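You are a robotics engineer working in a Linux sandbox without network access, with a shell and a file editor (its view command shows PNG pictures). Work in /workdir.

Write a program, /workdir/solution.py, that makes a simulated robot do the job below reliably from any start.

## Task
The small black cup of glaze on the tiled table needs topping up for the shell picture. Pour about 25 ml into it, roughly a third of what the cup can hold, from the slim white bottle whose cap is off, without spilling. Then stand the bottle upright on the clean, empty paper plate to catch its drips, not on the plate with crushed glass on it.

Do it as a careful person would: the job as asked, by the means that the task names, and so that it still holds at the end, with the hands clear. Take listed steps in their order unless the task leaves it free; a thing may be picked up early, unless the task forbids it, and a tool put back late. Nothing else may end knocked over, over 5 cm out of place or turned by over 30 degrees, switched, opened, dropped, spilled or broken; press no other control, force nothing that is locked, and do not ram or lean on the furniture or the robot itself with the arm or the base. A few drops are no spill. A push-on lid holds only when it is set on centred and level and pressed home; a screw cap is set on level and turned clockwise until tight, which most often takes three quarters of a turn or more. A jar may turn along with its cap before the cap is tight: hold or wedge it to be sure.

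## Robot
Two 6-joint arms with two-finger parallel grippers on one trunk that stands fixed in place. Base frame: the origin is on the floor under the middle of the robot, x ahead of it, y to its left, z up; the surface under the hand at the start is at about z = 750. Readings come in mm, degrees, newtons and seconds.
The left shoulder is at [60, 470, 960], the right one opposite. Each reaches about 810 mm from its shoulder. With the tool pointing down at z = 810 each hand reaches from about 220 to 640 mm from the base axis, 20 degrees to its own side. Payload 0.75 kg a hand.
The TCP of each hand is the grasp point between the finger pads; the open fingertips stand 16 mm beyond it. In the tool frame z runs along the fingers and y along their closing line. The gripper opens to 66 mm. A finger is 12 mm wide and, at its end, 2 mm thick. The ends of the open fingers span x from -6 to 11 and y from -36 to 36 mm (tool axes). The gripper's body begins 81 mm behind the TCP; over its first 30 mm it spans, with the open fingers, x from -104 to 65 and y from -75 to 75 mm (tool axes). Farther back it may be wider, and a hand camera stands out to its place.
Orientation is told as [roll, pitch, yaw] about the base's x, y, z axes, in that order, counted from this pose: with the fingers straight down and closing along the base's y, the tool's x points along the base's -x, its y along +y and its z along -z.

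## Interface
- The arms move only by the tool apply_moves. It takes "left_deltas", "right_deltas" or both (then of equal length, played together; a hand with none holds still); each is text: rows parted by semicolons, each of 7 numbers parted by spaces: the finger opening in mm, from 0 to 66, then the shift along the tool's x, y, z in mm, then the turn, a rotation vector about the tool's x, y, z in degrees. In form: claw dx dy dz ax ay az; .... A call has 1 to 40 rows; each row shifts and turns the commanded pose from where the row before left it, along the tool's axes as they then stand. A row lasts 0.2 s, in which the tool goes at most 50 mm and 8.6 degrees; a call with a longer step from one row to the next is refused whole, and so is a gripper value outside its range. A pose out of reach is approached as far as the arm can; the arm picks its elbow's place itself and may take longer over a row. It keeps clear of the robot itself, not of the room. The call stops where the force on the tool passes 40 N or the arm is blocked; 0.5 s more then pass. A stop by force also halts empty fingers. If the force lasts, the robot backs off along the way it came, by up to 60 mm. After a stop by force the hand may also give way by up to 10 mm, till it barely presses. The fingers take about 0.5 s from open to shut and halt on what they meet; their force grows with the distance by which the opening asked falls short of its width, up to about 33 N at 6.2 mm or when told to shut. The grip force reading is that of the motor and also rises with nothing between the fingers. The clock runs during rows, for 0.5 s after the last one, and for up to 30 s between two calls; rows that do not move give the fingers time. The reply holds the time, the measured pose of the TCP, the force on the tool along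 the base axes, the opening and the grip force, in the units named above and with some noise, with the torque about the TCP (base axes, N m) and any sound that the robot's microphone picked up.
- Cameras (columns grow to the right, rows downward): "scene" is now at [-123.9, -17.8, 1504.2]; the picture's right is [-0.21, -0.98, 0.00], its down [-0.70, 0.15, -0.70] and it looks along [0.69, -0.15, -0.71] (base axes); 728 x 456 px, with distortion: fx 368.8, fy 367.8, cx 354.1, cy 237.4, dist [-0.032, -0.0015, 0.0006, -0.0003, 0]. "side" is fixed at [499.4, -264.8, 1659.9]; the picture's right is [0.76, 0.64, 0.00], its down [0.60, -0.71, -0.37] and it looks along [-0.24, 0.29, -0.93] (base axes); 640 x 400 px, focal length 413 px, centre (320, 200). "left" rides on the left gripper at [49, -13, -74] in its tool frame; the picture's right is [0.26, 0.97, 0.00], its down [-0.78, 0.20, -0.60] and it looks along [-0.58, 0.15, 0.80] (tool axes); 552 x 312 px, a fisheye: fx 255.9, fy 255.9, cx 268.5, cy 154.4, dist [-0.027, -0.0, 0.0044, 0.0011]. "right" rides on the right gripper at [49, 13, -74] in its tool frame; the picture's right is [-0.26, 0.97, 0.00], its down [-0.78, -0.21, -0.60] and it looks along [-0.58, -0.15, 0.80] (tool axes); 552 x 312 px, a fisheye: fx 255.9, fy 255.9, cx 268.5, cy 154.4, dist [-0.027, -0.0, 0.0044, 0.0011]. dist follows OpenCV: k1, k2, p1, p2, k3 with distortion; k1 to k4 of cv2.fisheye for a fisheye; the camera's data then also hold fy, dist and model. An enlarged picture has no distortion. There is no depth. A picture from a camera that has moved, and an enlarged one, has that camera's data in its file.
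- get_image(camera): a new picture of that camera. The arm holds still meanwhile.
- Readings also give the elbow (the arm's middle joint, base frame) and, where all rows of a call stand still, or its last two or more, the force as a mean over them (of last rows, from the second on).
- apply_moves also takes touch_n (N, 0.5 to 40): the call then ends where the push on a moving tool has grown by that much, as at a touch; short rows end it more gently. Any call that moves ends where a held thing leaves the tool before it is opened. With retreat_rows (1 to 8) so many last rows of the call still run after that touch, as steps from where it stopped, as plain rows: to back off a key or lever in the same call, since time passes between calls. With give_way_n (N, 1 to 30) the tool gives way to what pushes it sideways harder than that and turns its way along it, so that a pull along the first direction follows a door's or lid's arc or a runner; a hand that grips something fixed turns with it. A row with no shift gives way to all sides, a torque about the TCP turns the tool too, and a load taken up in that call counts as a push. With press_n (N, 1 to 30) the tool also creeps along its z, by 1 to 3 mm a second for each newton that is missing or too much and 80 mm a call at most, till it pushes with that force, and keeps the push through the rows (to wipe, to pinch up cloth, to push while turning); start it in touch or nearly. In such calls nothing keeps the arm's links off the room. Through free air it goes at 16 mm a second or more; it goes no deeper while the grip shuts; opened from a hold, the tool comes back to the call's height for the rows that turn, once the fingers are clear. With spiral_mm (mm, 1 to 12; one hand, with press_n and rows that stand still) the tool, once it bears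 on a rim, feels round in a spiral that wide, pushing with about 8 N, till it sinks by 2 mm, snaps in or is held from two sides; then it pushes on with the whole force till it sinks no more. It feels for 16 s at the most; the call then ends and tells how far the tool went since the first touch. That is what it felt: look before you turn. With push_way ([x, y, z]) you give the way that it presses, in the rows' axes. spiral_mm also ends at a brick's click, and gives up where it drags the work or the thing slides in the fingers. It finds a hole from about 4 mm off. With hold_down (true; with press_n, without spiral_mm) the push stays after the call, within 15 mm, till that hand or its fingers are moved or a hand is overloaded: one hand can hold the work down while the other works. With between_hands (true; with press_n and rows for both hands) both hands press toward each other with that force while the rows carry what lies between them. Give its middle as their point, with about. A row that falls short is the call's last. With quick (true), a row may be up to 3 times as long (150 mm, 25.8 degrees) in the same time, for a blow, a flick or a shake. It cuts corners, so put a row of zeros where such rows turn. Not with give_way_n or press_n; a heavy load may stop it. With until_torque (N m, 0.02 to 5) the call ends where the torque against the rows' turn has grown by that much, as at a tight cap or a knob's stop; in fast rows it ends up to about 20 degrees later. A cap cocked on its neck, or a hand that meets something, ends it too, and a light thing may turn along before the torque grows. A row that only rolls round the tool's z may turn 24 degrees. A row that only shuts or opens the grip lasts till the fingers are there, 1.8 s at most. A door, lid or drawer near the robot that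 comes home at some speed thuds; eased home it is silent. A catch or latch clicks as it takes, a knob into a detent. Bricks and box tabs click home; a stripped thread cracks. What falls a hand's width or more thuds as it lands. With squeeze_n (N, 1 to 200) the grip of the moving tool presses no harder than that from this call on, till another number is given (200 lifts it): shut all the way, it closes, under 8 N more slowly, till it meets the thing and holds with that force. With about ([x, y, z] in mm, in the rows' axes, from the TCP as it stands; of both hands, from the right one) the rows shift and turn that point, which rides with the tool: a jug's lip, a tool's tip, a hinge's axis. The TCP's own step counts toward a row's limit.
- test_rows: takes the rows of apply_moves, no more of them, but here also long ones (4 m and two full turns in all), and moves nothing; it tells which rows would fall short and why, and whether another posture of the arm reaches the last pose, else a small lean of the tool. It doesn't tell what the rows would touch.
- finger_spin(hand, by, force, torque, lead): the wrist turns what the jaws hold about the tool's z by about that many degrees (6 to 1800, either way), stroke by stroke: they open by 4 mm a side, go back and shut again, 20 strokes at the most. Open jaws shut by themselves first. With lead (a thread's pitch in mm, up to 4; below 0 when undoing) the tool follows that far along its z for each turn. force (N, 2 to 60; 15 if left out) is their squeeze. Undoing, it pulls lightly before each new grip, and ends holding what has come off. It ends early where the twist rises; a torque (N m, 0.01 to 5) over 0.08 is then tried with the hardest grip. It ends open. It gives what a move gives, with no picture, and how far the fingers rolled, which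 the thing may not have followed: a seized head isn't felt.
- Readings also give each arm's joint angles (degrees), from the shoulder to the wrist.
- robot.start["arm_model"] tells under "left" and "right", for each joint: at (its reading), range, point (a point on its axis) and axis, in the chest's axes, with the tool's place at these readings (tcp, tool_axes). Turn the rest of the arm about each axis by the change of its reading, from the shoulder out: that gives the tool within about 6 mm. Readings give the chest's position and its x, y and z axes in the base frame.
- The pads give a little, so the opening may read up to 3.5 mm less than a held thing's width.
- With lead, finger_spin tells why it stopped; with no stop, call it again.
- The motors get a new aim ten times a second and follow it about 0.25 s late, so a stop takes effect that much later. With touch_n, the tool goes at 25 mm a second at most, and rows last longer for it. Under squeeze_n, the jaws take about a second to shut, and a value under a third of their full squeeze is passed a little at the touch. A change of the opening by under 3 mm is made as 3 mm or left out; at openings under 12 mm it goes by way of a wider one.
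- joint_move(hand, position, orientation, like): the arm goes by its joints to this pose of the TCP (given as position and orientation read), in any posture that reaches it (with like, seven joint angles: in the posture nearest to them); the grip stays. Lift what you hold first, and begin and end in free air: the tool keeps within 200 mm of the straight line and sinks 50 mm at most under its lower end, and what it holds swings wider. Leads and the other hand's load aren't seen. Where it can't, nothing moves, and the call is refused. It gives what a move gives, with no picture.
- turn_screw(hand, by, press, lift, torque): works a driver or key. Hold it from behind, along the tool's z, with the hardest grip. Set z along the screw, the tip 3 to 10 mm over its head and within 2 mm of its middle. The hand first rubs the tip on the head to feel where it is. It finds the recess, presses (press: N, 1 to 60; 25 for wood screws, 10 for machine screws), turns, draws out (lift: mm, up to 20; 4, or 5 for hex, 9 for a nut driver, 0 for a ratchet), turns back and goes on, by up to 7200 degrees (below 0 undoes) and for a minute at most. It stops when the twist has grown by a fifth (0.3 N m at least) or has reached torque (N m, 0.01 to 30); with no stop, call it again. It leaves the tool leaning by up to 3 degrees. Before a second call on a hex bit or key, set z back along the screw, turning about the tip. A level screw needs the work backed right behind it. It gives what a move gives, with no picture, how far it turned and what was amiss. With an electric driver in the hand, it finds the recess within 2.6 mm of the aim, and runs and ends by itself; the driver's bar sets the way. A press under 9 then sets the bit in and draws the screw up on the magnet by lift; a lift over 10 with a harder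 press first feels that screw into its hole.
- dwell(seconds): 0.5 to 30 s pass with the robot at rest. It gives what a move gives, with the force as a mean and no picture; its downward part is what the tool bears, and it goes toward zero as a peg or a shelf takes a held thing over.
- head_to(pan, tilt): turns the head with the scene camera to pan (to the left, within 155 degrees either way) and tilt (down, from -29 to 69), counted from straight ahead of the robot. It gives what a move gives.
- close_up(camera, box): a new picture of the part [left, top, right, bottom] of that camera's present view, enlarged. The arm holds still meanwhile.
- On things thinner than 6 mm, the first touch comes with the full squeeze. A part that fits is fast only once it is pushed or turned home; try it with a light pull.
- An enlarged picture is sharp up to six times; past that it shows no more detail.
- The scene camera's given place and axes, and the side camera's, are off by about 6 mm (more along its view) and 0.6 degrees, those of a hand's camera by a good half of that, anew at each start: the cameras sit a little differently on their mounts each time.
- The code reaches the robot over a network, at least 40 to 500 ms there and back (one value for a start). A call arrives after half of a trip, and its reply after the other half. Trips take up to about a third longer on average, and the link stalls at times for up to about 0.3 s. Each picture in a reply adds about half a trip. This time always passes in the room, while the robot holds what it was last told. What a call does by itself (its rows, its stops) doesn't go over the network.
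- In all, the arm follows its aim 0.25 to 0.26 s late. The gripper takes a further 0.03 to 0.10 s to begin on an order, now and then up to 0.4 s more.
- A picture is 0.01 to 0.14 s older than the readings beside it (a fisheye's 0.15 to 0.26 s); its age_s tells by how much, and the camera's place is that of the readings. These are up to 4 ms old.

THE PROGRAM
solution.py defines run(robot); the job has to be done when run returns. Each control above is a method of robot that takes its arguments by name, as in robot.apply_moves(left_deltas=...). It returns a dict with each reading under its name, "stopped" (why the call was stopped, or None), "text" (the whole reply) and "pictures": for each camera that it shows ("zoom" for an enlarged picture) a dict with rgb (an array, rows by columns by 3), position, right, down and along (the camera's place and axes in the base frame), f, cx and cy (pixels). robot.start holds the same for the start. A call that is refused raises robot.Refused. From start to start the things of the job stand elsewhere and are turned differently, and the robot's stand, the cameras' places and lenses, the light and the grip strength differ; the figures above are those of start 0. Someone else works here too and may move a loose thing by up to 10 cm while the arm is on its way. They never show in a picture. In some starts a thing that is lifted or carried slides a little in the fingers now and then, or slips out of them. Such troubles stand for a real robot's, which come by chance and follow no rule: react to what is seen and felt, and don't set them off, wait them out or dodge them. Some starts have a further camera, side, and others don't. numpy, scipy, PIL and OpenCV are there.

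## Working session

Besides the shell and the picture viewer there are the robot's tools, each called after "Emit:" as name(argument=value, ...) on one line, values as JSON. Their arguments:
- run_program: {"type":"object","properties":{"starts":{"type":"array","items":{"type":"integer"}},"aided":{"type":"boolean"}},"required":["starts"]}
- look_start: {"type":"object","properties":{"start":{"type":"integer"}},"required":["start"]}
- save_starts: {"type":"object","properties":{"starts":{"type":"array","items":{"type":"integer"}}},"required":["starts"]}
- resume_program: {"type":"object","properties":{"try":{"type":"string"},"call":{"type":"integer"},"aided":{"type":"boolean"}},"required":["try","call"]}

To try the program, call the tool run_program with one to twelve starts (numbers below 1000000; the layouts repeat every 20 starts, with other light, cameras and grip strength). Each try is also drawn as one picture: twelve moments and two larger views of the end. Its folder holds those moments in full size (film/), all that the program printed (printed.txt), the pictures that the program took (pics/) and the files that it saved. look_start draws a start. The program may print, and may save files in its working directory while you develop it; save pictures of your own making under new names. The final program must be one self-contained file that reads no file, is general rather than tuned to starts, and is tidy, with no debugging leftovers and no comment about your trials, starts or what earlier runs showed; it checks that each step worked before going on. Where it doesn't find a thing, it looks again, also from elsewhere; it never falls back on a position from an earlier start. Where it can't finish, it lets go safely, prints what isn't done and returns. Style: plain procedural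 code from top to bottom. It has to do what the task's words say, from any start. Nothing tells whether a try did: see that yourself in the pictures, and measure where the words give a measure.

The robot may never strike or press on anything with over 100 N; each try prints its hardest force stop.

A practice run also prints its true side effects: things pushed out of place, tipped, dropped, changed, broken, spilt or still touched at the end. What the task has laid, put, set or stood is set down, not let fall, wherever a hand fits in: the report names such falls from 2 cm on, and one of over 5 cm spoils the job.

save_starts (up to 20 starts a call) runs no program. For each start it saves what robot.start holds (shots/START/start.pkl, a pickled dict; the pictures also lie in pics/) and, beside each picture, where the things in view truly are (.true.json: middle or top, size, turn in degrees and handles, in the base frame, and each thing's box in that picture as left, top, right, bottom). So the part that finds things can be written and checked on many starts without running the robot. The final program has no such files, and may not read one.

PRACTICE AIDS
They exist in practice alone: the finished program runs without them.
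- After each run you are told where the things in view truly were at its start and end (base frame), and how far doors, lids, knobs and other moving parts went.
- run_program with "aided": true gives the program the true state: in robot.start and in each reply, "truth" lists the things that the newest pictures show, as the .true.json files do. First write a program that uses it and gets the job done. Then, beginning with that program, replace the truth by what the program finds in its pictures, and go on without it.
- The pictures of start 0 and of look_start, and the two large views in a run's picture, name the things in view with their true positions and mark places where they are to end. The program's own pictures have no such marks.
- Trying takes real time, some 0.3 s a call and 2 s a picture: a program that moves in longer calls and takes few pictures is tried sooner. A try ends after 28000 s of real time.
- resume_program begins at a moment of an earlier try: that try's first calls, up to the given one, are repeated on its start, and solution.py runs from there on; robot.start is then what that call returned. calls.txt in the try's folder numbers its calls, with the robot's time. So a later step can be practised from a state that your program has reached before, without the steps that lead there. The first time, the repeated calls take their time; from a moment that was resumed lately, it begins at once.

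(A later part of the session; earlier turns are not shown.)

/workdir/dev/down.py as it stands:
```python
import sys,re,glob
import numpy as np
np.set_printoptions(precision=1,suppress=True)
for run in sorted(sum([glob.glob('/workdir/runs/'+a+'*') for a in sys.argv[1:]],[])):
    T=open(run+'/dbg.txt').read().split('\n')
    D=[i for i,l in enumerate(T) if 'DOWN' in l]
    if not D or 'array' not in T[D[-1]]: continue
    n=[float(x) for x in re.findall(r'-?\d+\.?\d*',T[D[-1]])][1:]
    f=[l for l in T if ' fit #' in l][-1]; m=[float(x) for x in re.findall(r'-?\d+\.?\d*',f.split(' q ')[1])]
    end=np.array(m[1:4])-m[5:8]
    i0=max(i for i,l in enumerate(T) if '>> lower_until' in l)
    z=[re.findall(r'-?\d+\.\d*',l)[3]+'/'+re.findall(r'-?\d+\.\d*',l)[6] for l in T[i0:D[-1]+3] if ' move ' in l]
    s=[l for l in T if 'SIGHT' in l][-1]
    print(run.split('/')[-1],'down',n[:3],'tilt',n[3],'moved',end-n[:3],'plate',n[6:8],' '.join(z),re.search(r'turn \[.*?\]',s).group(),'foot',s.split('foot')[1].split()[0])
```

```bash
cd /workdir && python dev/sum.py 014; python dev/down.py 014
```

```text
014_start24 first 18.5 last 24.9 83.5:2.4 84.6:5.8 85.9:12.3 87.2:18.1 88.2:24.9 | reach 2 pour 1 hover 2
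    q left-bottle 0.39/0.50 left-cup 0.58/0.60 right-bottle 0.14/0.45 scene-bottle 0.49/0.57 scene-cup 0.56/0.59 scene-plate 0.47/0.49 | grip x 0..3 z -6..-4 p 19..22
014_start26 first 18.5 last 27.1 82.3:0.8 83.7:3.3 84.7:6.4 86.2:11.1 87.8:17.8 88.4:22.8 88.1:27.1 | reach 2 pour 1 hover 2
    q left-bottle 0.15/0.46 left-cup 0.54/0.64 right-bottle 0.44/0.48 scene-bottle 0.48/0.57 scene-cup 0.54/0.57 scene-plate 0.15/0.46 | grip x -7..0 z -7..1 p 15..22
     wrong-plate@289.6 wrong-plate@289.6 wrong-plate@289.6 wrong-plate@289.6
014_start30 first 18.4 last 26.6 81.5:0.5 83.4:2.1 84.7:5.7 85.6:10.1 87.2:15.2 88.4:22.8 88.2:26.6 | reach 1 pour 1 hover 1
    q left-bottle 0.50/0.53 left-cup 0.55/0.60 right-bottle 0.31/0.46 scene-bottle 0.49/0.57 scene-cup 0.57/0.59 scene-plate 0.52/0.53 | grip x -1..-0 z -5..-4 p 20..21
014_start24 down [463.0, 228.0, 817.0] tilt 1.0 moved [ -5.   1. -59.] plate [458.0, 229.0] 848.1/8.5 844.7/7.9 841.3/7.3 839.1/5.5 839.1/1.5 839./-2.4 839./9. 837.8/10.2 turn [-0.6  1.9 -0. ] foot 763.0
014_start26 down [480.0, 208.0, 816.0] tilt 0.0 moved [ -2.   0. -58.] plate [478.0, 208.0] 846./6. 840.5/7.5 837.7/6.3 837.7/2.3 837.2/-1.2 837.2/-5.2 837.5/7.2 834.9/9.8 turn [-1.8 -4.5 -0.1] foot 765.0
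014_start30 down [381.0, 139.0, 817.0] tilt 1.0 moved [ -5.  -2. -59.] plate [376.0, 137.0] 847.7/14.1 842.4/15.4 838.2/15.6 837.6/12.2 837.7/8.1 837.2/4.6 837.2/15.6 836.1/16.7 turn [-0.8 -3.9  0. ] foot 765.0
```

```bash
cd /workdir && cat dev/main.py dev/wrap.py > solution.py && sed -n 1,330p dev/main.py
```

```text
"""Pour about 25 ml of glaze into the black cup, then stand the bottle on the clean paper plate.

Things are found by fitting their outlines to the pictures. The arm's readings are only a first
guess of where the hand is, so the grasp, the aim over the cup and the set-down are all steered by
what the cameras see, and the amount is read from the level of the glaze in the cup. One hand
works; the other lends its camera. Lengths are in mm, angles in degrees, places in the base frame.
"""
from types import SimpleNamespace

import cv2
import numpy as np
from scipy.spatial.transform import Rotation

WANTED_ML, NEAR_ENOUGH_ML = 25, 1.5
TABLE_Z = 750
UP = np.array([0., 0., 1.])

SIDE = {'left': 1, 'right': -1}
SHOULDER = {hand: np.array([60., 470. * side, 960.]) for hand, side in SIDE.items()}
HAND_CAMERA = {hand: np.array([49., -13. * side, -74.]) for hand, side in SIDE.items()}
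TOOL_DOWN = np.diag([-1., 1., -1.])
UPPER_ARM, FOREARM, WRIST_TO_TCP, ELBOW_OFFSET_DEG, SHOULDER_LIMIT_DEG = 305.9, 300., 200., 11.3, 70.

# Round things: the wall as (radius, height) points, the wall pieces whose sides show as edges, and
# the circles that show as edges.
BOTTLE = dict(name='open glaze bottle', wall=[(23, 0), (26.05, 4), (26.05, 104), (11, 116), (11, 130)],
              sides=[1, 2, 3], rings=[(25.8, 2.5), (26.05, 104), (11, 116)], mouth=(9.9, 130))
CUP = dict(name='black cup', wall=[(19.8, 0), (26.7, 40), (31.2, 41.5), (31.2, 44)],
           sides=[0], rings=[(19.6, 1.5), (31.2, 42.8)], mouth=(27.2, 44))
PLATE = dict(name='clean paper plate', wall=[(82, 0), (115, 16)], sides=[], rings=[], mouth=(115, 16))
CUP_FLOOR_RADIUS, CUP_TAPER = 19.2, 0.183
PLATE_ROOM = 52                    # how far off the plate's middle the bottle still stands flat

GRIP_HEIGHT = 86                   # the bottle's waist: the point of its axis that lies between the fingers
HIGHEST_GRIP = 97                  # any higher, and the fingers are about to lose it at its shoulder
GRIP_PITCH, POUR_PITCH = 20, 25    # how far the fingers point down from the level
LEAST_SWING = 12                   # the hand points this far off the arm's line, so the wrist stays bent
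CARRY_Z = TABLE_Z + 205

FIRST_TILT, DIP_TILT, MOST_TILT = 34, 8, 105
PORTION_ML = 7                     # the most that one dip is meant to pour
RUN_OFF = 0.55                     # the share of the glaze that could run out which does so in one dip


class GiveUp(Exception):
    """The job cannot be finished."""


class Slipped(Exception):
    """The bottle has left the fingers."""


# ---------------------------------------------------------------- geometry

def unit(v):
    return v / np.linalg.norm(v, axis=-1, keepdims=True)


def rotation(vector):
    return Rotation.from_rotvec(np.asarray(vector, float), degrees=True).as_matrix()


def turn_vector(matrix):
    return Rotation.from_matrix(matrix).as_rotvec(degrees=True)


def angle(a, b):
    return np.degrees(np.arctan2(np.linalg.norm(np.cross(a, b)), a @ b))


def align(a, b):
    """The smallest rotation that turns direction a into direction b."""
    return rotation(unit(np.cross(a, b) + 1e-12) * angle(a, b))


def tool_frame(heading, pitch):
    """Tool axes for fingers that point along a heading and pitch down from the level."""
    return rotation([0, 0, heading]) @ rotation([0, pitch - 90, 0]) @ TOOL_DOWN


def bearing(hand, point):
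    x, y, _ = point - SHOULDER[hand]
    return np.degrees(np.arctan2(y, x))


def level_frame(hand, point, pitch=GRIP_PITCH):
    """Tool axes for holding an upright bottle at a point, the more from the side the nearer that is."""
    swing = np.interp(np.linalg.norm((point - SHOULDER[hand])[:2]), [320, 440], [30, LEAST_SWING])
    return tool_frame(bearing(hand, point) - SIDE[hand] * swing, pitch)


def arm_angles(hand, position, frame):
    """Shoulder tilt and forearm tilt from the vertical for a pose, or None if it is too far."""
    wrist = position - WRIST_TO_TCP * frame[:, 2] - SHOULDER[hand]
    span = np.linalg.norm(wrist)
    if span > UPPER_ARM + FOREARM - 4:
        return None
    at_shoulder = np.degrees(np.arccos((UPPER_ARM**2 + span**2 - FOREARM**2) / (2 * UPPER_ARM * span)))
    at_wrist = np.degrees(np.arccos((FOREARM**2 + span**2 - UPPER_ARM**2) / (2 * FOREARM * span)))
    return angle(UP, wrist) - at_shoulder - ELBOW_OFFSET_DEG, angle(UP, wrist) + at_wrist


def in_reach(hand, position, frame):
    angles = arm_angles(hand, position, frame)
    return angles is not None and angles[0] < SHOULDER_LIMIT_DEG - 1.5


# ---------------------------------------------------------------- fitting outlines to pictures

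def project(view, points):
    local = (points - view['position']) @ np.array([view['right'], view['down'], view['along']]).T
    x, y = local[..., 0] / local[..., 2], local[..., 1] / local[..., 2]
    k = view.get('dist')
    if view.get('model') == 'fisheye':
        off_axis = np.hypot(local[..., 0], local[..., 1]) + 1e-9
        t = np.arctan2(off_axis, local[..., 2])
        t = t * (1 + k[0] * t**2 + k[1] * t**4 + k[2] * t**6 + k[3] * t**8)
        x, y = local[..., 0] * t / off_axis, local[..., 1] * t / off_axis
    elif k is not None:
        r2 = x * x + y * y
        gain = 1 + k[0] * r2 + k[1] * r2**2 + k[4] * r2**3
        x, y = (x * gain + 2 * k[2] * x * y + k[3] * (r2 + 2 * x * x),
                y * gain + 2 * k[3] * x * y + k[2] * (r2 + 2 * y * y))
    return np.stack([view['f'] * x + view['cx'], view.get('fy', view['f']) * y + view['cy']], -1)


def pixels_per_mm(view, point):
    return view['f'] / np.linalg.norm(point - view['position'])


def facing(view, base, axis):
    """A round thing's own axes, as rows: x toward the camera, z along its axis."""
    to_eye = view['position'] - base
    x = unit(to_eye - axis * np.sum(to_eye * axis, -1, keepdims=True))
    return np.stack([x, np.cross(axis, x), axis + 0 * x], -2)


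def pixels(view, points, base, axis):
    """Where points given in a thing's own axes show in the picture."""
    return project(view, base[..., None, :] + points @ facing(view, base, axis))


def circle(radius, height, count):
    a = (np.arange(count) + 0.5) * 2 * np.pi / count
    return np.c_[radius * np.cos(a), radius * np.sin(a), height + 0 * a], np.c_[-np.sin(a), np.cos(a), 0 * a]


def outline(view, shape, base, axis, gap):
    """Points and tangents, in the thing's own axes, of those of its edges that the camera sees."""
    eye = facing(view, base, axis) @ (view['position'] - base)
    wall = np.array(shape['wall'], float)
    pieces = []
    for i in shape['sides']:
        (r0, h0), (r1, h1) = wall[i:i + 2]
        c = (r0 + (r1 - r0) * (eye[2] - h0) / (h1 - h0)) / eye[0]
        if abs(c) < 0.9:
            count = max(2, int(np.hypot(r1 - r0, h1 - h0) / gap))
            t = (np.arange(count)[:, None] + 0.5) / count
            for side in (-1, 1):
                a, b = [np.array([r * c, side * r * np.sqrt(1 - c * c), h]) for r, h in wall[i:i + 2]]
                pieces.append((a + t * (b - a), unit(b - a) + 0 * t))
    top = shape['mouth'] if eye[2] > wall[-1, 1] else wall[-1]
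    pieces += [circle(r, h, int(2 * np.pi * r / gap)) for r, h in [*shape['rings'], top]]
    points, tangents = map(np.vstack, zip(*pieces))
    rays = points[:, None] + unit(eye - points)[:, None] * np.arange(2., 80, 2)[:, None]
    hidden = np.hypot(rays[..., 0], rays[..., 1]) < np.interp(rays[..., 2], wall[:, 1], wall[:, 0], 0, 0) - 0.3
    return points[~hidden.any(1)], tangents[~hidden.any(1)]


def edge_pixels(view, points, tangents, base, axis):
    """Pixels of edge points and the edges' normals there."""
    at = pixels(view, points, base, axis)
    along = unit(pixels(view, points + 0.2 * tangents, base, axis) - at)
    return at, along[..., ::-1] * [1, -1]


def tones(view):
    """The picture with its colour differences smoothed and strengthened."""
    image = view['rgb'].astype(np.float32)
    grey = image.mean(2, keepdims=True)
    return grey + 1.5 * cv2.GaussianBlur(image - grey, (0, 0), 1.0)


def sample(image, at):
    values = cv2.remap(image, at.reshape(len(at), -1, 2).astype(np.float32), None, cv2.INTER_LINEAR,
                       borderMode=cv2.BORDER_REPLICATE)
    return values.reshape(at.shape[:-1] + image.shape[2:])


def edge_maps(view, scale):
    """For twelve directions, how cleanly an edge runs that way at each pixel, whatever its contrast."""
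    image = cv2.resize(tones(view), None, fx=scale, fy=scale, interpolation=cv2.INTER_AREA)
    image = cv2.GaussianBlur(image, (0, 0), 0.7)
    gx, gy = cv2.Scharr(image, -1, 1, 0) / 32, cv2.Scharr(image, -1, 0, 1) / 32
    strength = np.sqrt((gx * gx + gy * gy).mean(2))
    noise = max(0.3, 1.2 * np.percentile(strength, 30))
    y, x = np.mgrid[-4:5, -4:5]
    maps = []
    for a in np.arange(12) * np.pi / 12:
        c, s = float(np.cos(a)), float(np.sin(a))
        stroke = np.exp(-(x * c + y * s)**2 / 0.5 - (y * c - x * s)**2 / 8)
        stroke /= stroke.sum()
        across = np.sqrt((cv2.filter2D(gx * c + gy * s, -1, stroke)**2).mean(2))
        maps.append((across / (cv2.filter2D(strength, -1, stroke) + noise))**3)
    return maps


def match(view, maps, scale, slack, edges, bases, axes):
    """How well the edges match the picture, within slack pixels, for each of many places."""
    disc = cv2.getStructuringElement(cv2.MORPH_ELLIPSE, (2 * slack + 1, 2 * slack + 1))
    maps = np.array([cv2.GaussianBlur(cv2.dilate(m, disc), (0, 0), 0.3 + 0.4 * slack) for m in maps])
    scores = []
    for i in range(0, len(bases), 4000):
        at, normals = edge_pixels(view, *edges, bases[i:i + 4000], axes[i:i + 4000])
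        way = np.round(np.arctan2(normals[..., 1], normals[..., 0]) * 12 / np.pi).astype(int) % 12
        x, y = np.floor((at + 0.5) * scale).astype(int).transpose(2, 0, 1)
        shown = (x >= 0) & (x < maps.shape[2]) & (y >= 0) & (y < maps.shape[1])
        scores.append(np.where(shown, maps[way, y * shown, x * shown], 0.15).mean(1))
    return np.concatenate(scores)


def search(view, shape, base, axis, shift, lean):
    """The best matching place within shift and lean of a guess, found from coarse to fine."""
    random = np.random.default_rng(0)
    half = shape['wall'][-1][1] / 2
    middles, axes = (base + half * axis)[None], axis[None]
    scale = min(1, 0.9 / pixels_per_mm(view, middles[0]))
    maps, edges = edge_maps(view, scale), outline(view, shape, base, axis, 5)
    tries = 30000 if np.max(shift) > 15 else 5000
    for slack, spread, count in ((2, 1, tries), (1, 0.2, tries // 3), (0, 0.07, tries // 4), (0, 0.03, tries // 6)):
        parent = random.integers(len(middles), size=count)
        steps = random.uniform(-spread, spread, (2, count, 3))
        middles = np.vstack([middles, middles[parent] + steps[0] * shift])
        axes = np.vstack([axes, unit(axes[parent] + steps[1] * np.radians(lean))])
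        best = np.argsort(-match(view, maps, scale, slack, edges, middles - half * axes, axes))[:40]
        middles, axes = middles[best], axes[best]
    return middles[0] - half * axes[0], axes[0]


def nearest_edges(image, at, normals, reach):
    """For each pixel, the distance along its normal to a nearby edge, and a weight for that edge."""
    offsets = np.arange(-reach - 1, reach + 1.01, 0.5)
    tangents = normals[:, ::-1] * [1, -1]
    profiles = sample(image, at[:, None, None] + offsets[:, None, None] * normals[:, None, None]
                      + np.arange(-3., 4)[:, None] * tangents[:, None, None]).mean(2)
    slope = np.sqrt(((profiles[:, 2:] - profiles[:, :-2])**2).mean(2))
    inner, offsets = slope[:, 1:-1], offsets[2:-2]
    peaks = (inner >= slope[:, 2:]) & (inner > slope[:, :-2])
    best = (peaks * inner / (inner + 2.5) * np.exp(-0.5 * (offsets / reach)**2)).argmax(1)
    before, peak, after = (slope[np.arange(len(at)), best + i] for i in range(3))
    distance = offsets[best] + np.clip(0.25 * (before - after) / (before - 2 * peak + after - 1e-6), -0.25, 0.25)
    shown = (at > 2).all(1) & (at < np.array(image.shape[1::-1]) - 3).all(1)
    return distance, peaks.any(1) * shown * peak**2 / (peak**2 + 1.5**2)


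def refine(view, shape, base, axis):
    """Pull a nearly right outline onto the picture's edges; quality is the share of it that fits."""
    half = shape['wall'][-1][1] / 2
    middle, sideways = base + half * axis, facing(view, base, axis)[:2]
    image = cv2.GaussianBlur(tones(view), (0, 0), 0.8)

    def placed(change):
        leaned = unit(axis + 0.1 * change[3:] @ sideways)
        return middle + 15 * change[:3] - half * leaned, leaned

    change = np.zeros(5)
    for reach in np.array([2.5, 2, 1.5, 1.2, 1, 1, 1]) * pixels_per_mm(view, middle):
        points, tangents = outline(view, shape, *placed(change), 2)
        at, normals = edge_pixels(view, points, tangents, *placed(change))
        distance, weight = nearest_edges(image, at, normals, max(2, round(reach)))
        slopes = np.stack([np.sum((pixels(view, points, *placed(change + 1e-3 * e)) - at) * normals, 1) * 1e3
                           for e in np.eye(5)], 1)
        step = np.zeros(5)
        for _ in range(6):
            trust = weight / (1 + ((distance - slopes @ step) / max(0.5, 0.25 * reach))**2)**2
            step = np.linalg.solve(slopes.T @ (slopes * trust[:, None]) + np.eye(5),
                                   slopes.T @ (trust * distance) - change)
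        change = change + step
    base, axis = placed(change)
    return SimpleNamespace(view=view, base=base, axis=axis, quality=trust.mean())


def fit(view, shape, base, axis, shift, lean):
    """The thing as the picture shows it: at the guess, or elsewhere within shift and lean if that fits better."""
    starts = (base, axis), search(view, shape, base, axis, np.asarray(shift, float), lean)
    return max((refine(view, shape, *start) for start in starts), key=lambda seen: seen.quality)


def brightness(seen, points):
    grey = cv2.GaussianBlur(seen.view['rgb'].astype(np.float32).mean(2), (0, 0), 1.0)
    return sample(grey, pixels(seen.view, points, seen.base, seen.axis))


def is_bare(seen, radius):
    """Whether the surface within a radius of a place is evenly light, with nothing lying on it."""
    floor = brightness(seen, np.vstack([circle(r, 0, r)[0] for r in range(4, radius, 4)]))
    specks = np.mean(abs(floor / np.median(floor) - 1) > 0.2)
    return np.median(floor) > 0.7 * np.percentile(seen.view['rgb'], 70) and specks < 0.02


def looks_right(shape, seen):
    """A black inside for the cup, an open mouth on a white shoulder for the bottle, a bare floor for the plate."""
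    table = np.percentile(seen.view['rgb'], 70)
    if shape is CUP:
        wall = circle(26.3, 40, 36)[0]
        return seen.quality > 0.28 and np.median(brightness(seen, wall[wall[:, 0] < -8])) < 0.25 * table
    if shape is BOTTLE:
        shoulder = np.median(brightness(seen, circle(20, 109, 36)[0]))
        mouth = brightness(seen, circle(6, 130, 12)[0]).min()
        return seen.quality > 0.25 and shoulder > 0.7 * table and mouth < 0.6 * shoulder
    return seen.quality > 0.15 and is_bare(seen, 76)


def glaze_ml(cup):
    """The glaze in the cup, from where its surface meets the black wall; None if that doesn't show."""
    grey = np.log(cv2.GaussianBlur(cup.view['rgb'].astype(np.float32).mean(2), (0, 0), 0.9) + 8)
    eye = facing(cup.view, cup.base, cup.axis) @ (cup.view['position'] - cup.base)
    rim_radius, rim_height = CUP['mouth']
    heights = np.arange(2, rim_height - 3, 0.1)
    radii = CUP_FLOOR_RADIUS + CUP_TAPER * heights
    far_side = circle(1, 0, 120)[0][38:82]
    shores = radii[:, None, None] * far_side + heights[:, None, None] * UP
    at_rim = shores + (eye - shores) * ((rim_height - heights) / (eye[2] - heights))[:, None, None]
    shown = np.hypot(at_rim[..., 0], at_rim[..., 1]) < rim_radius - 1.5
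    glaze, wall = (sample(grey, pixels(cup.view, shores + d * far_side, cup.base, cup.axis)) for d in (-0.8, 0.8))
    contrast = np.sum(np.clip(glaze - wall, 0, 1.5) * shown, 1) / np.maximum(shown.sum(1), 20)
    if contrast.max() < 0.25:
        return None
    weights = np.maximum(contrast - 0.7 * contrast.max(), 0) * (abs(heights - heights[contrast.argmax()]) < 2)
    radius = weights @ radii / weights.sum()
```

```bash
cd /workdir && sed -n 330,930p dev/main.py
```

```text
    radius = weights @ radii / weights.sum()
    return np.pi / (3 * CUP_TAPER) * (radius**3 - CUP_FLOOR_RADIUS**3) / 1000


def ml_per_degree(tilt):
    """How much more glaze rises above the bottle's lip for each further degree of tilt."""
    x, y, h = np.mgrid[-25:25:1., -25:25:2., 2:130:1.] + 0.5
    radii, heights = np.array(BOTTLE['wall'], float).T
    inside = np.hypot(x, y) < np.interp(h, heights, radii) - 1
    lip_radius, lip_height = BOTTLE['mouth']
    runs_out_at = np.degrees(np.arctan2(lip_height - h[inside], x[inside] + lip_radius))
    return np.sum(abs(runs_out_at - tilt) < 2) * 0.002 / 4


# ---------------------------------------------------------------- moving

def reading(bot, hand):
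    turn = Rotation.from_euler('xyz', bot.reply[hand + '_orientation'], degrees=True).as_matrix()
    return np.array(bot.reply[hand + '_position'], float), turn @ TOOL_DOWN


def finger_gap(bot):
    return bot.reply[bot.hand + '_gripper_width']


def play(bot, hand, rows, **options):
    """Send rows of shifts and turns in the tool's axes; False if they were stopped."""
    lines = [' '.join(f'{value:.3f}' for value in [bot.opening[hand], *row]) for row in rows]
    bot.views.pop(hand, None)
    for i in range(0, len(lines), 40):
        bot.reply = bot.robot.apply_moves(**{hand + '_deltas': ';'.join(lines[i:i + 40])}, **options)
        if bot.reply['stopped']:
            bot.command[hand] = reading(bot, hand)
            break
    if bot.grip and finger_gap(bot) < 12:
        raise Slipped
    return not bot.reply['stopped']


def move(bot, hand, position, frame, mm=25, deg=6, rest=1, **options):
    """Command a pose, swinging round the shoulder in rows of at most mm and deg; False if it was stopped."""
    start, start_frame = bot.command[hand]
    swing = bearing(hand, position) - bearing(hand, start)
    back = rotation([0, 0, -swing])
    shift = back @ (position - SHOULDER[hand]) - (start - SHOULDER[hand])
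    turn = turn_vector(start_frame.T @ back @ frame)
    count = int(max(np.linalg.norm(position - start) * 1.15 / mm, (np.linalg.norm(turn) + abs(swing)) / deg)) + 1
    rows, here, axes = [], start, start_frame
    for t in [*np.arange(1, count + 1) / count, *[1] * rest]:
        swung = rotation([0, 0, t * swing])
        there = SHOULDER[hand] + swung @ (start - SHOULDER[hand] + t * shift)
        turned = swung @ start_frame @ rotation(t * turn)
        rows.append([*axes.T @ (there - here), *turn_vector(axes.T @ turned)])
        here, axes = there, turned
    bot.command[hand] = position, frame
    return play(bot, hand, rows, **options)


def travel(bot, hand, position, frame, **options):
    """A move through free air, tried once more if it is stopped."""
    for _ in range(2):
        if move(bot, hand, position, frame, **options):
            return
    raise GiveUp(f"the {hand} arm was stopped ({bot.reply['stopped']})")


def steer(bot, position, frame, **options):
    """Bring the working hand's readings to a pose, allowing for how far the soft arm trails its command."""
    (now, now_frame), (command, command_frame) = reading(bot, bot.hand), bot.command[bot.hand]
    trail = np.clip(command - now, [-8, -8, 0], [8, 8, 14])
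    travel(bot, bot.hand, position + trail, command_frame @ now_frame.T @ frame, **options)


def park(bot, hand):
    """Take a hand that points down to its own side, out of the head camera's view of the table."""
    travel(bot, hand, SHOULDER[hand] + [270, -20 * SIDE[hand], 100], tool_frame(-20 * SIDE[hand], 90), mm=40)


def pitch_hand(bot, hand, pitch):
    """Turn a hand that is at its own side to a new pitch, by the joints, so that its wrist ends unrolled."""
    position, frame = SHOULDER[hand] + [360, 0, 70], tool_frame(0, pitch)
    shoulder, forearm = map(float, arm_angles(hand, position, frame))
    bot.reply = bot.robot.joint_move(hand=hand, position=position.tolist(), orientation=[0, pitch - 90, 0],
                                     like=[0, shoulder, 0, forearm - shoulder, 0, 90 + pitch - forearm, 0])
    bot.command[hand] = position, frame
    if bot.reply['stopped']:
        raise GiveUp(f"the {hand} arm was stopped ({bot.reply['stopped']})")


def withdraw(bot):
    """Lift the working hand and swing it out of the head camera's view of the table, any bottle upright."""
    pitch = grip_pitch(bot) if bot.grip else GRIP_PITCH
    position = bot.command[bot.hand][0]
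    aside = np.array([450, 440 * SIDE[bot.hand], CARRY_Z + 15])
    for point in (np.r_[position[:2], max(position[2], aside[2])], aside):
        travel(bot, bot.hand, point, level_frame(bot.hand, point, pitch))


def back_off(bot):
    """Open the fingers and draw them back from around the bottle."""
    bot.grip, bot.opening[bot.hand] = None, 66
    position, frame = bot.command[bot.hand]
    travel(bot, bot.hand, position, frame, rest=3)
    travel(bot, bot.hand, position - 70 * frame[:, 2] + 25 * UP, frame, mm=10)
    withdraw(bot)


def post_camera(bot, point):
    """Hold the free hand's camera as near and as steeply over a point as its arm reaches; False if it doesn't."""
    hand = bot.free_hand
    heading = bearing(hand, point) - 8 * SIDE[hand]
    for elevation in (54, 50, 46, 42, 38):
        for distance in range(340, 640, 30):
            frame = tool_frame(heading, elevation + 14)
            position = point - distance * tool_frame(heading, elevation)[:, 2] - frame @ HAND_CAMERA[hand]
            if in_reach(hand, position + 15 * UP, frame):
                travel(bot, hand, position + 15 * UP, frame, mm=35)
                travel(bot, hand, position, frame, rest=3)
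                return True
    return False


# ---------------------------------------------------------------- finding things

def picture(bot, camera):
    bot.views[camera] = bot.robot.get_image(camera=camera)['pictures'][camera]
    return bot.views[camera]


def enlarge(bot, camera, point, radius):
    """An enlarged picture of what lies within radius of a point, or None if that is out of view."""
    whole = bot.views.get(camera) or picture(bot, camera)
    middle, half = project(whole, point), radius * pixels_per_mm(whole, point)
    size = whole['rgb'].shape[1::-1]
    low, high = np.clip(middle - half, 0, size), np.clip(middle + half, 0, size)
    if min(high - low) < 0.7 * half:
        return None
    return bot.robot.close_up(camera=camera, box=[int(v) for v in (*low, *high)])['pictures']['zoom']


def turn_head(bot, pan, tilt):
    bot.robot.head_to(pan=pan, tilt=tilt)
    bot.views.pop('scene', None)


def at_height(view, point, z):
    """The point at height z that the camera sees in line with this one."""
    ray = point - view['position']
    return point + ray * (z - point[2]) / ray[2]


def confirm(bot, camera, shape, spot):
    """The place of a thing that stands on the table near a spot, or None if it isn't there."""
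    half = shape['wall'][-1][1] / 2
    view = enlarge(bot, camera, spot + half * UP, 140 if shape is PLATE else 110)
    if view is None:
        return None
    shift, lean = ([20, 20, 8], 3) if camera == 'scene' else (35, 7)
    seen = fit(view, shape, spot, UP, shift, lean)
    if not looks_right(shape, seen) or angle(seen.axis, UP) > 12:
        return None
    middle = seen.base + half * seen.axis
    if camera == 'scene':
        middle = at_height(view, middle, TABLE_Z + half)
    return np.r_[middle[:2], TABLE_Z]


def scan(bot, camera, shape):
    """Look over the table within the arms' reach for a thing, and check the likeliest spots closely."""
    likely = []
    for y in (-240, 240):
        middle = np.array([500., y, TABLE_Z])
        view = enlarge(bot, camera, middle + 40 * UP, 280)
        if view is None:
            continue
        scale = min(1, 0.8 / pixels_per_mm(view, middle))
        spots = middle + np.mgrid[-260:260:3., -270:270:3., 0:1].reshape(3, -1).T
        edges = outline(view, shape, middle, UP, 6)
        scores = match(view, edge_maps(view, scale), scale, 1, edges, spots, UP + 0 * spots)
        for _ in range(3):
            best = scores.argmax()
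            likely.append((scores[best], spots[best]))
            scores[np.linalg.norm(spots - spots[best], axis=1) < 35] = 0
    for _, spot in sorted(likely, key=lambda pair: -pair[0])[:4]:
        place = confirm(bot, camera, shape, spot)
        if place is not None:
            return place
    return None


def find(bot, shape):
    """Where a thing stands now: seen by the head as it is, with the view cleared and turned, or by the free hand."""
    place = scan(bot, 'scene', shape)
    if place is not None:
        return place
    withdraw(bot)
    for pan, tilt in ((0, 52), (-18, 48), (18, 48)):
        turn_head(bot, pan, tilt)
        place = scan(bot, 'scene', shape)
        if place is not None:
            return place
    turn_head(bot, 0, 52)
    for y in (-120, 120):
        post_camera(bot, np.array([480., y, TABLE_Z + 120]))
        place = scan(bot, bot.free_hand, shape)
        park(bot, bot.free_hand)
        if place is not None:
            return place
    raise GiveUp(f"the {shape['name']} is not to be seen standing on the table")


# ---------------------------------------------------------------- the bottle in the hand

def note_grip(bot, base, axis):
    """Measure with the hand's camera how the bottle sits in the fingers, from a guess in the tool's axes."""
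    position, frame = reading(bot, bot.hand)
    view, fits = picture(bot, bot.hand), []
    for slide in (0, 12, 24, 36):
        fits.append(fit(view, BOTTLE, position + frame @ (base - slide * axis), frame @ axis, 12, 12))
        if fits[-1].quality > 0.4:
            break
    seen = max(fits, key=lambda seen: seen.quality)
    found = seen.quality > 0.26
    if found:
        base, axis = frame.T @ (seen.base - position), frame.T @ seen.axis
    bot.grip = SimpleNamespace(base=base * [1, 0, 1], axis=unit(axis * [1, 0, 1]))
    bot.grip.waist = bot.grip.base + GRIP_HEIGHT * bot.grip.axis
    bot.grip.firm = found and finger_gap(bot) > 40 and -base @ axis < HIGHEST_GRIP and 6 < grip_pitch(bot) < 42


def check_grip(bot):
    note_grip(bot, bot.grip.base, bot.grip.axis)


def grip_pitch(bot):
    """The hand's pitch at which the held bottle is upright."""
    return np.degrees(np.arctan2(-bot.grip.axis[2], -bot.grip.axis[0]))


def forget_error(bot):
    """Drop the correction of the readings, which holds only near the pose where it was seen."""
    bot.error_shift, bot.error_turn = np.zeros(3), np.eye(3)


def held_bottle(bot):
    """The held bottle's waist and axis: the readings, put right by what was seen."""
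    position, frame = reading(bot, bot.hand)
    return position + frame @ bot.grip.waist + bot.error_shift, bot.error_turn @ frame @ bot.grip.axis


def upright_pose(bot, waist):
    """The readings at which the held bottle is truly upright, with its waist at a place."""
    frame = bot.error_turn.T @ level_frame(bot.hand, waist, grip_pitch(bot))
    return waist - bot.error_shift - frame @ bot.grip.waist, frame


def sight_bottle(bot, things, place, doubt):
    """Correct held_bottle by where the pictures show the bottle next to the thing at place; False if none does."""
    waist, axis = held_bottle(bot)
    weights, shifts, axes = [np.eye(3) / doubt**2], [np.zeros(3)], [axis * (10 / doubt)**2]
    for camera, thing in things.items():
        level = np.eye(3) if camera == 'scene' else align(thing.axis, UP)
        guess = thing.base + level.T @ (waist - GRIP_HEIGHT * axis - place)
        seen = fit(thing.view, BOTTLE, guess, level.T @ axis, doubt, doubt / 10 + 3)
        if seen.quality < 0.32 or angle(level @ seen.axis, axis) > 10:
            continue
        seen_waist = seen.base + GRIP_HEIGHT * seen.axis
        distance = np.linalg.norm(seen_waist - thing.view['position'])
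        ray = (seen_waist - thing.view['position']) / distance
        weights.append((np.eye(3) - np.outer(ray, ray)) / 1.5**2 + np.outer(ray, ray) / (distance / 80)**2)
        shifts.append(place + level @ (seen_waist - thing.base) - waist)
        axes.append(level @ seen.axis * (1 - (ray @ seen.axis)**2) * 1500 / distance)
    if len(shifts) == 1:
        return False
    bot.error_shift = bot.error_shift + np.linalg.solve(sum(weights), sum(w @ s for w, s in zip(weights, shifts)))
    bot.error_turn = align(axis, unit(sum(axes))) @ bot.error_turn
    return True


# ---------------------------------------------------------------- picking up

def reach_for(bot, place):
    """Bring the open fingers round the bottle, steered by the hand's camera.

    Gives the bottle's foot and axis in the tool's axes, or None if it isn't there.
    """
    frame = level_frame(bot.hand, place)
    behind = place + GRIP_HEIGHT * UP - 90 * frame[:, 2]
    travel(bot, bot.hand, np.r_[behind[:2], CARRY_Z + 10], frame)
    travel(bot, bot.hand, behind + 25 * UP, frame, mm=15)
    base, axis, doubt = place, UP, 45
    for gap in (60, 45, 30, -4, -4):
        seen = fit(picture(bot, bot.hand), BOTTLE, base, axis, doubt, doubt / 5 + 2)
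        if seen.quality < 0.25:
            return None
        base, axis, doubt = seen.base, seen.axis, 12
        position, now = reading(bot, bot.hand)
        upright = align(UP, axis) @ frame
        goal = base + GRIP_HEIGHT * axis - gap * upright[:, 2]
        if gap < 0 and np.all(abs(now.T @ (goal - position)) < [6, 4, 4]):
            break
        steer(bot, goal, upright, mm=10, rest=2)
    position, now = reading(bot, bot.hand)
    return now.T @ (base - position), now.T @ axis


def lift(bot):
    """Raise the bottle to carrying height, unless it is seen to slide on the way."""
    position, frame = bot.command[bot.hand]
    bot.picked_at = position + frame @ bot.grip.waist
    for height in np.linspace(position[2], CARRY_Z, 4)[1:]:
        if bot.grip.firm:
            travel(bot, bot.hand, np.r_[position[:2], height], frame, mm=12)
            check_grip(bot)


def pick_up(bot):
    in_fingers = reach_for(bot, find(bot, BOTTLE))
    if in_fingers:
        bot.opening[bot.hand] = 0
        travel(bot, bot.hand, *bot.command[bot.hand], rest=3, squeeze_n=200)
    if in_fingers and finger_gap(bot) > 40:
        note_grip(bot, *in_fingers)
        lift(bot)
    else:
        back_off(bot)


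# ---------------------------------------------------------------- pouring

def roll_for(bot, tilt):
    """The turn of the tool, as a rotation vector, that tilts the pouring bottle so much further."""
    tilt_per_roll = np.cos(np.radians(GRIP_PITCH)) * np.cos(np.radians(POUR_PITCH))
    return np.array([0, 0, SIDE[bot.hand] * tilt / tilt_per_roll])


def axis_after(bot, tilt):
    """The held bottle's axis once it is tilted so much further."""
    return bot.error_turn @ reading(bot, bot.hand)[1] @ rotation(roll_for(bot, tilt)) @ bot.grip.axis


def waist_over(cup, axis):
    """The waist's place that puts the lip over the cup at the end of a dip, with the foot well clear between dips."""
    tilt, (lip_radius, lip_height) = np.radians(angle(axis, UP)), BOTTLE['mouth']
    to_lip = (lip_height - GRIP_HEIGHT) * np.sin(tilt) + lip_radius * np.cos(tilt)
    tilt -= np.radians(DIP_TILT)
    height = np.interp(np.degrees(tilt), [42, 52], [75, 36]) + GRIP_HEIGHT * np.cos(tilt) + 26 * np.sin(tilt)
    return cup - (to_lip + 3) * unit(axis * [1, 1, 0]) + max(90, height) * UP


def pour_heading(bot, cup):
    """A heading that turns the bottle's mouth toward the head, so that the hand doesn't hide the cup."""
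    straight = bearing(bot.hand, cup)
    for swing in (40, 30, 20, LEAST_SWING):
        heading = straight - SIDE[bot.hand] * max(LEAST_SWING, min(swing, 80 - abs(straight)))
        frame = tool_frame(heading, POUR_PITCH) @ rotation(roll_for(bot, 80))
        waist = waist_over(cup, frame @ bot.grip.axis)
        if in_reach(bot.hand, waist + 25 * unit((waist - SHOULDER[bot.hand]) * [1, 1, 0]), frame):
            return heading
    raise GiveUp('the cup is out of reach')


def bring_to_cup(bot, cup):
    """Carry the bottle upright to the cup and tilt it there, well short of pouring."""
    heading = pour_heading(bot, cup)
    frame = tool_frame(heading, POUR_PITCH) @ rotation(roll_for(bot, FIRST_TILT))
    waist = waist_over(cup, frame @ rotation(roll_for(bot, DIP_TILT)) @ bot.grip.axis)
    forget_error(bot)
    travel(bot, bot.hand, np.r_[waist[:2], CARRY_Z], tool_frame(heading, grip_pitch(bot)), mm=20)
    travel(bot, bot.hand, waist + 25 * UP, frame, deg=4)


def watch_cup(bot, cup, earlier):
    """The cup as each camera sees it now, sought near where that camera saw it earlier, if it did."""
    cups = {}
    for camera, before in earlier.items():
        base, axis = (before.base, before.axis) if before else (cup, UP)
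        shift, lean = (6, 1) if before else (20, 2) if camera == 'scene' else (50, 7)
        view = enlarge(bot, camera, base + 80 * UP, 125)
        seen = view and fit(view, CUP, base, axis, shift, lean)
        if seen and looks_right(CUP, seen):
            cups[camera] = seen
    return cups


def read_level(bot, cups):
    """Bring bot.poured up to date from the first camera that shows the glaze; False if none does."""
    for camera, before in cups.items():
        view = enlarge(bot, camera, before.base + 30 * UP, 90 if camera == 'scene' else 70)
        seen = view and refine(view, CUP, before.base, before.axis)
        level = glaze_ml(seen) if seen and looks_right(CUP, seen) else None
        if level is not None:
            if bot.first_ml is None:
                bot.first_ml = level
            bot.poured = level - bot.first_ml
            return True
    return False


def missing_ml(bot):
    return WANTED_ML - bot.poured if bot.poured < WANTED_ML - NEAR_ENOUGH_ML else 0


def dip(bot):
    """Tip the bottle further for a moment and back, in one call, so that no delay can lengthen the pour."""
    tilts = [DIP_TILT / 4] * 4 + [0] * 7 + [-DIP_TILT / 2] * 2 + [0] * 3
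    return play(bot, bot.hand, [[0, 0, 0, *roll_for(bot, tilt)] for tilt in tilts])


def pour_in_dips(bot, cup, cameras):
    """Dip ever deeper, reading the level after each dip, until it is right or the aim or the grip is in doubt."""
    cups, doubt, before_dip = dict.fromkeys(cameras), 45, bot.poured
    for _ in range(60):
        check_grip(bot)
        now = watch_cup(bot, cup, cups)
        if not (read_level(bot, now) and missing_ml(bot) and bot.grip.firm and sight_bottle(bot, now, cup, doubt)):
            return
        cups.update(now)
        doubt = 10
        waist, dipped = held_bottle(bot)[0], axis_after(bot, DIP_TILT)
        if angle(dipped, UP) > MOST_TILT:
            raise GiveUp('no more glaze comes out of the bottle')
        on_aim = np.linalg.norm((waist_over(cup, dipped) - waist)[:2]) < 8
        left_over = max(0, bot.poured - before_dip) * (1 / RUN_OFF - 1)
        needed = min(PORTION_ML, missing_ml(bot)) / RUN_OFF - left_over
        step = np.clip(needed / ml_per_degree(angle(dipped, UP) + 2), -2, 6) if on_aim else 0
        shift = waist_over(cup, axis_after(bot, DIP_TILT + step)) - waist
        position, frame = bot.command[bot.hand]
        if np.linalg.norm(shift) > 3:
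            position = position + shift
        travel(bot, bot.hand, position, frame @ rotation(roll_for(bot, step)), mm=8, deg=3)
        if on_aim:
            before_dip = bot.poured
            if not dip(bot):
                return


def stop_pouring(bot):
    """Roll the bottle back a little, raise it, and only then bring it upright."""
    position, frame = bot.command[bot.hand]
    if angle(held_bottle(bot)[1], UP) > 50:
        frame = frame @ rotation(roll_for(bot, -11))
        travel(bot, bot.hand, position + 28 * UP, frame, mm=20, deg=7, rest=3)
    position, heading = np.r_[position[:2], CARRY_Z + 10], np.degrees(np.arctan2(frame[1, 2], frame[0, 2]))
    travel(bot, bot.hand, position, frame, mm=15, rest=0)
    travel(bot, bot.hand, position, tool_frame(heading, grip_pitch(bot)), deg=5)
    check_grip(bot)


def pour(bot):
    cup = find(bot, CUP)
    bring_to_cup(bot, cup)
    posted = post_camera(bot, cup + CUP['mouth'][1] * UP)
    pour_in_dips(bot, cup, [bot.free_hand, 'scene'] if posted else ['scene'])
    stop_pouring(bot)
    park(bot, bot.free_hand)


# ---------------------------------------------------------------- setting down

def lower_until_it_stands(bot):
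    """Lower the bottle in short steps until the hand has clearly ceased to follow, then take the push off."""
    sags = []
    for _ in range(20):
        position, frame = bot.command[bot.hand]
        sags.append(position[2] - reading(bot, bot.hand)[0][2])
        if max(sags) - sags[-1] > 9:
            travel(bot, bot.hand, position + (max(sags) - sags[-1]) * UP, frame, mm=4)
            return True
        travel(bot, bot.hand, position - 4 * UP, frame, mm=2.5, rest=2)
    return False


def put_on_table(bot, waist):
    """Bring the bottle's waist to a place just over the table, set it down there and let go."""
    forget_error(bot)
    if angle(held_bottle(bot)[1], UP) > 20:
        stop_pouring(bot)
    position, frame = upright_pose(bot, waist)
    travel(bot, bot.hand, np.r_[position[:2], bot.command[bot.hand][0][2]], frame, mm=15)
    travel(bot, bot.hand, position, frame, mm=7)
    if not lower_until_it_stands(bot):
        raise GiveUp('the bottle could not be set down')
    back_off(bot)


def put_back(bot):
    put_on_table(bot, bot.picked_at + 8 * UP)


def pass_to_free_hand(bot, plate):
    """Stand the bottle on a bare spot beside a plate that is too far for this hand, and let the other one work."""
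    withdraw(bot)
    cup, view = find(bot, CUP), enlarge(bot, 'scene', plate, 260)
    spots = [spot for spot in plate + circle(180, 0, 48)[0]
             if all(np.linalg.norm((spot - shoulder)[:2]) < 735 for shoulder in SHOULDER.values())
             and view and is_bare(SimpleNamespace(view=view, base=spot, axis=UP), 56)]
    if not spots:
        raise GiveUp('the plate is out of reach')
    put_on_table(bot, max(spots, key=lambda spot: np.linalg.norm(spot - cup)) + (GRIP_HEIGHT + 30) * UP)
    bot.hand, bot.free_hand = bot.free_hand, bot.hand
    pitch_hand(bot, bot.free_hand, 90)
    pitch_hand(bot, bot.hand, 5)


def waist_on(bot, plate):
    """The waist's place for standing on the plate: its middle, or as near as the arm reaches; None if too far."""
    inward = unit((SHOULDER[bot.hand] - plate) * [1, 1, 0])
    for offset in range(0, PLATE_ROOM + 1, 2):
        waist = plate + offset * inward + GRIP_HEIGHT * UP
        if in_reach(bot.hand, *upright_pose(bot, waist)):
            return waist
    return None


def watch_plate(bot, plate):
    """The plate as the head sees it now, or None if it is no longer at that place."""
    view = enlarge(bot, 'scene', plate + 50 * UP, 150)
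    seen = view and fit(view, PLATE, plate, UP, [14, 14, 6], 1)
    if not seen or seen.quality < 0.2:
        return None
    seen.base = at_height(view, seen.base, TABLE_Z)
    return seen


def hover_over(bot, plate):
    """Bring the bottle upright to just above the plate, steered by the head's camera; False if that fails."""
    forget_error(bot)
    doubt = 35
    for height in (CARRY_Z - TABLE_Z - GRIP_HEIGHT - 15, 55, 32, 20):
        waist = waist_on(bot, plate)
        if waist is None:
            return False
        steer(bot, *upright_pose(bot, waist + height * UP), mm=20, deg=4)
        check_grip(bot)
        if height <= 55:
            seen = watch_plate(bot, plate)
            if seen is None:
                return False
            if sight_bottle(bot, {'scene': seen}, plate, doubt):
                doubt = 12
    return np.linalg.norm((held_bottle(bot)[0] - plate)[:2]) < PLATE_ROOM + 7


def stand_on_plate(bot):
    """True if the bottle is then seen standing on the plate, with the hand clear."""
    plate = find(bot, PLATE)
    if hover_over(bot, plate) and lower_until_it_stands(bot):
        back_off(bot)
        return np.linalg.norm(find(bot, BOTTLE) - plate) < PLATE_ROOM + 14 and watch_plate(bot, plate) is not None
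    if waist_on(bot, plate) is None:
        pass_to_free_hand(bot, plate)
    else:
        withdraw(bot)
    return False


# ---------------------------------------------------------------- the job

def do_job(bot):
    turn_head(bot, 0, 52)
    park(bot, bot.free_hand)
    park(bot, bot.hand)
    pitch_hand(bot, bot.hand, 5)
    for _ in range(25):
        try:
            if not bot.grip:
                pick_up(bot)
            elif not bot.grip.firm:
                print('The bottle does not sit well in the fingers and is gripped anew.')
                put_back(bot)
            elif missing_ml(bot):
                pour(bot)
            elif stand_on_plate(bot):
                return
        except Slipped:
            print('The bottle slipped out of the fingers.')
            back_off(bot)
            park(bot, bot.free_hand)
    raise GiveUp('too many attempts failed')


def run(robot):
    cv2.setNumThreads(1)
    bot = SimpleNamespace(robot=robot, reply=robot.start, hand='right', free_hand='left', views={},
                          opening=dict.fromkeys(SIDE, 66), grip=None, picked_at=None, first_ml=None, poured=0.)
    bot.command = {hand: reading(bot, hand) for hand in SIDE}
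    forget_error(bot)
    try:
        do_job(bot)
        print(f'Poured about {bot.poured:.0f} ml into the cup; the bottle stands on the clean plate.')
    except (GiveUp, robot.Refused) as reason:
        print(f'Not finished: {reason}. About {bot.poured:.0f} of {WANTED_ML} ml are poured, '
              'and the bottle is not known to stand on the plate.')
        try:
            if bot.grip:
                put_back(bot)
        except (GiveUp, Slipped, robot.Refused):
            print('The bottle could not be put back.')
```

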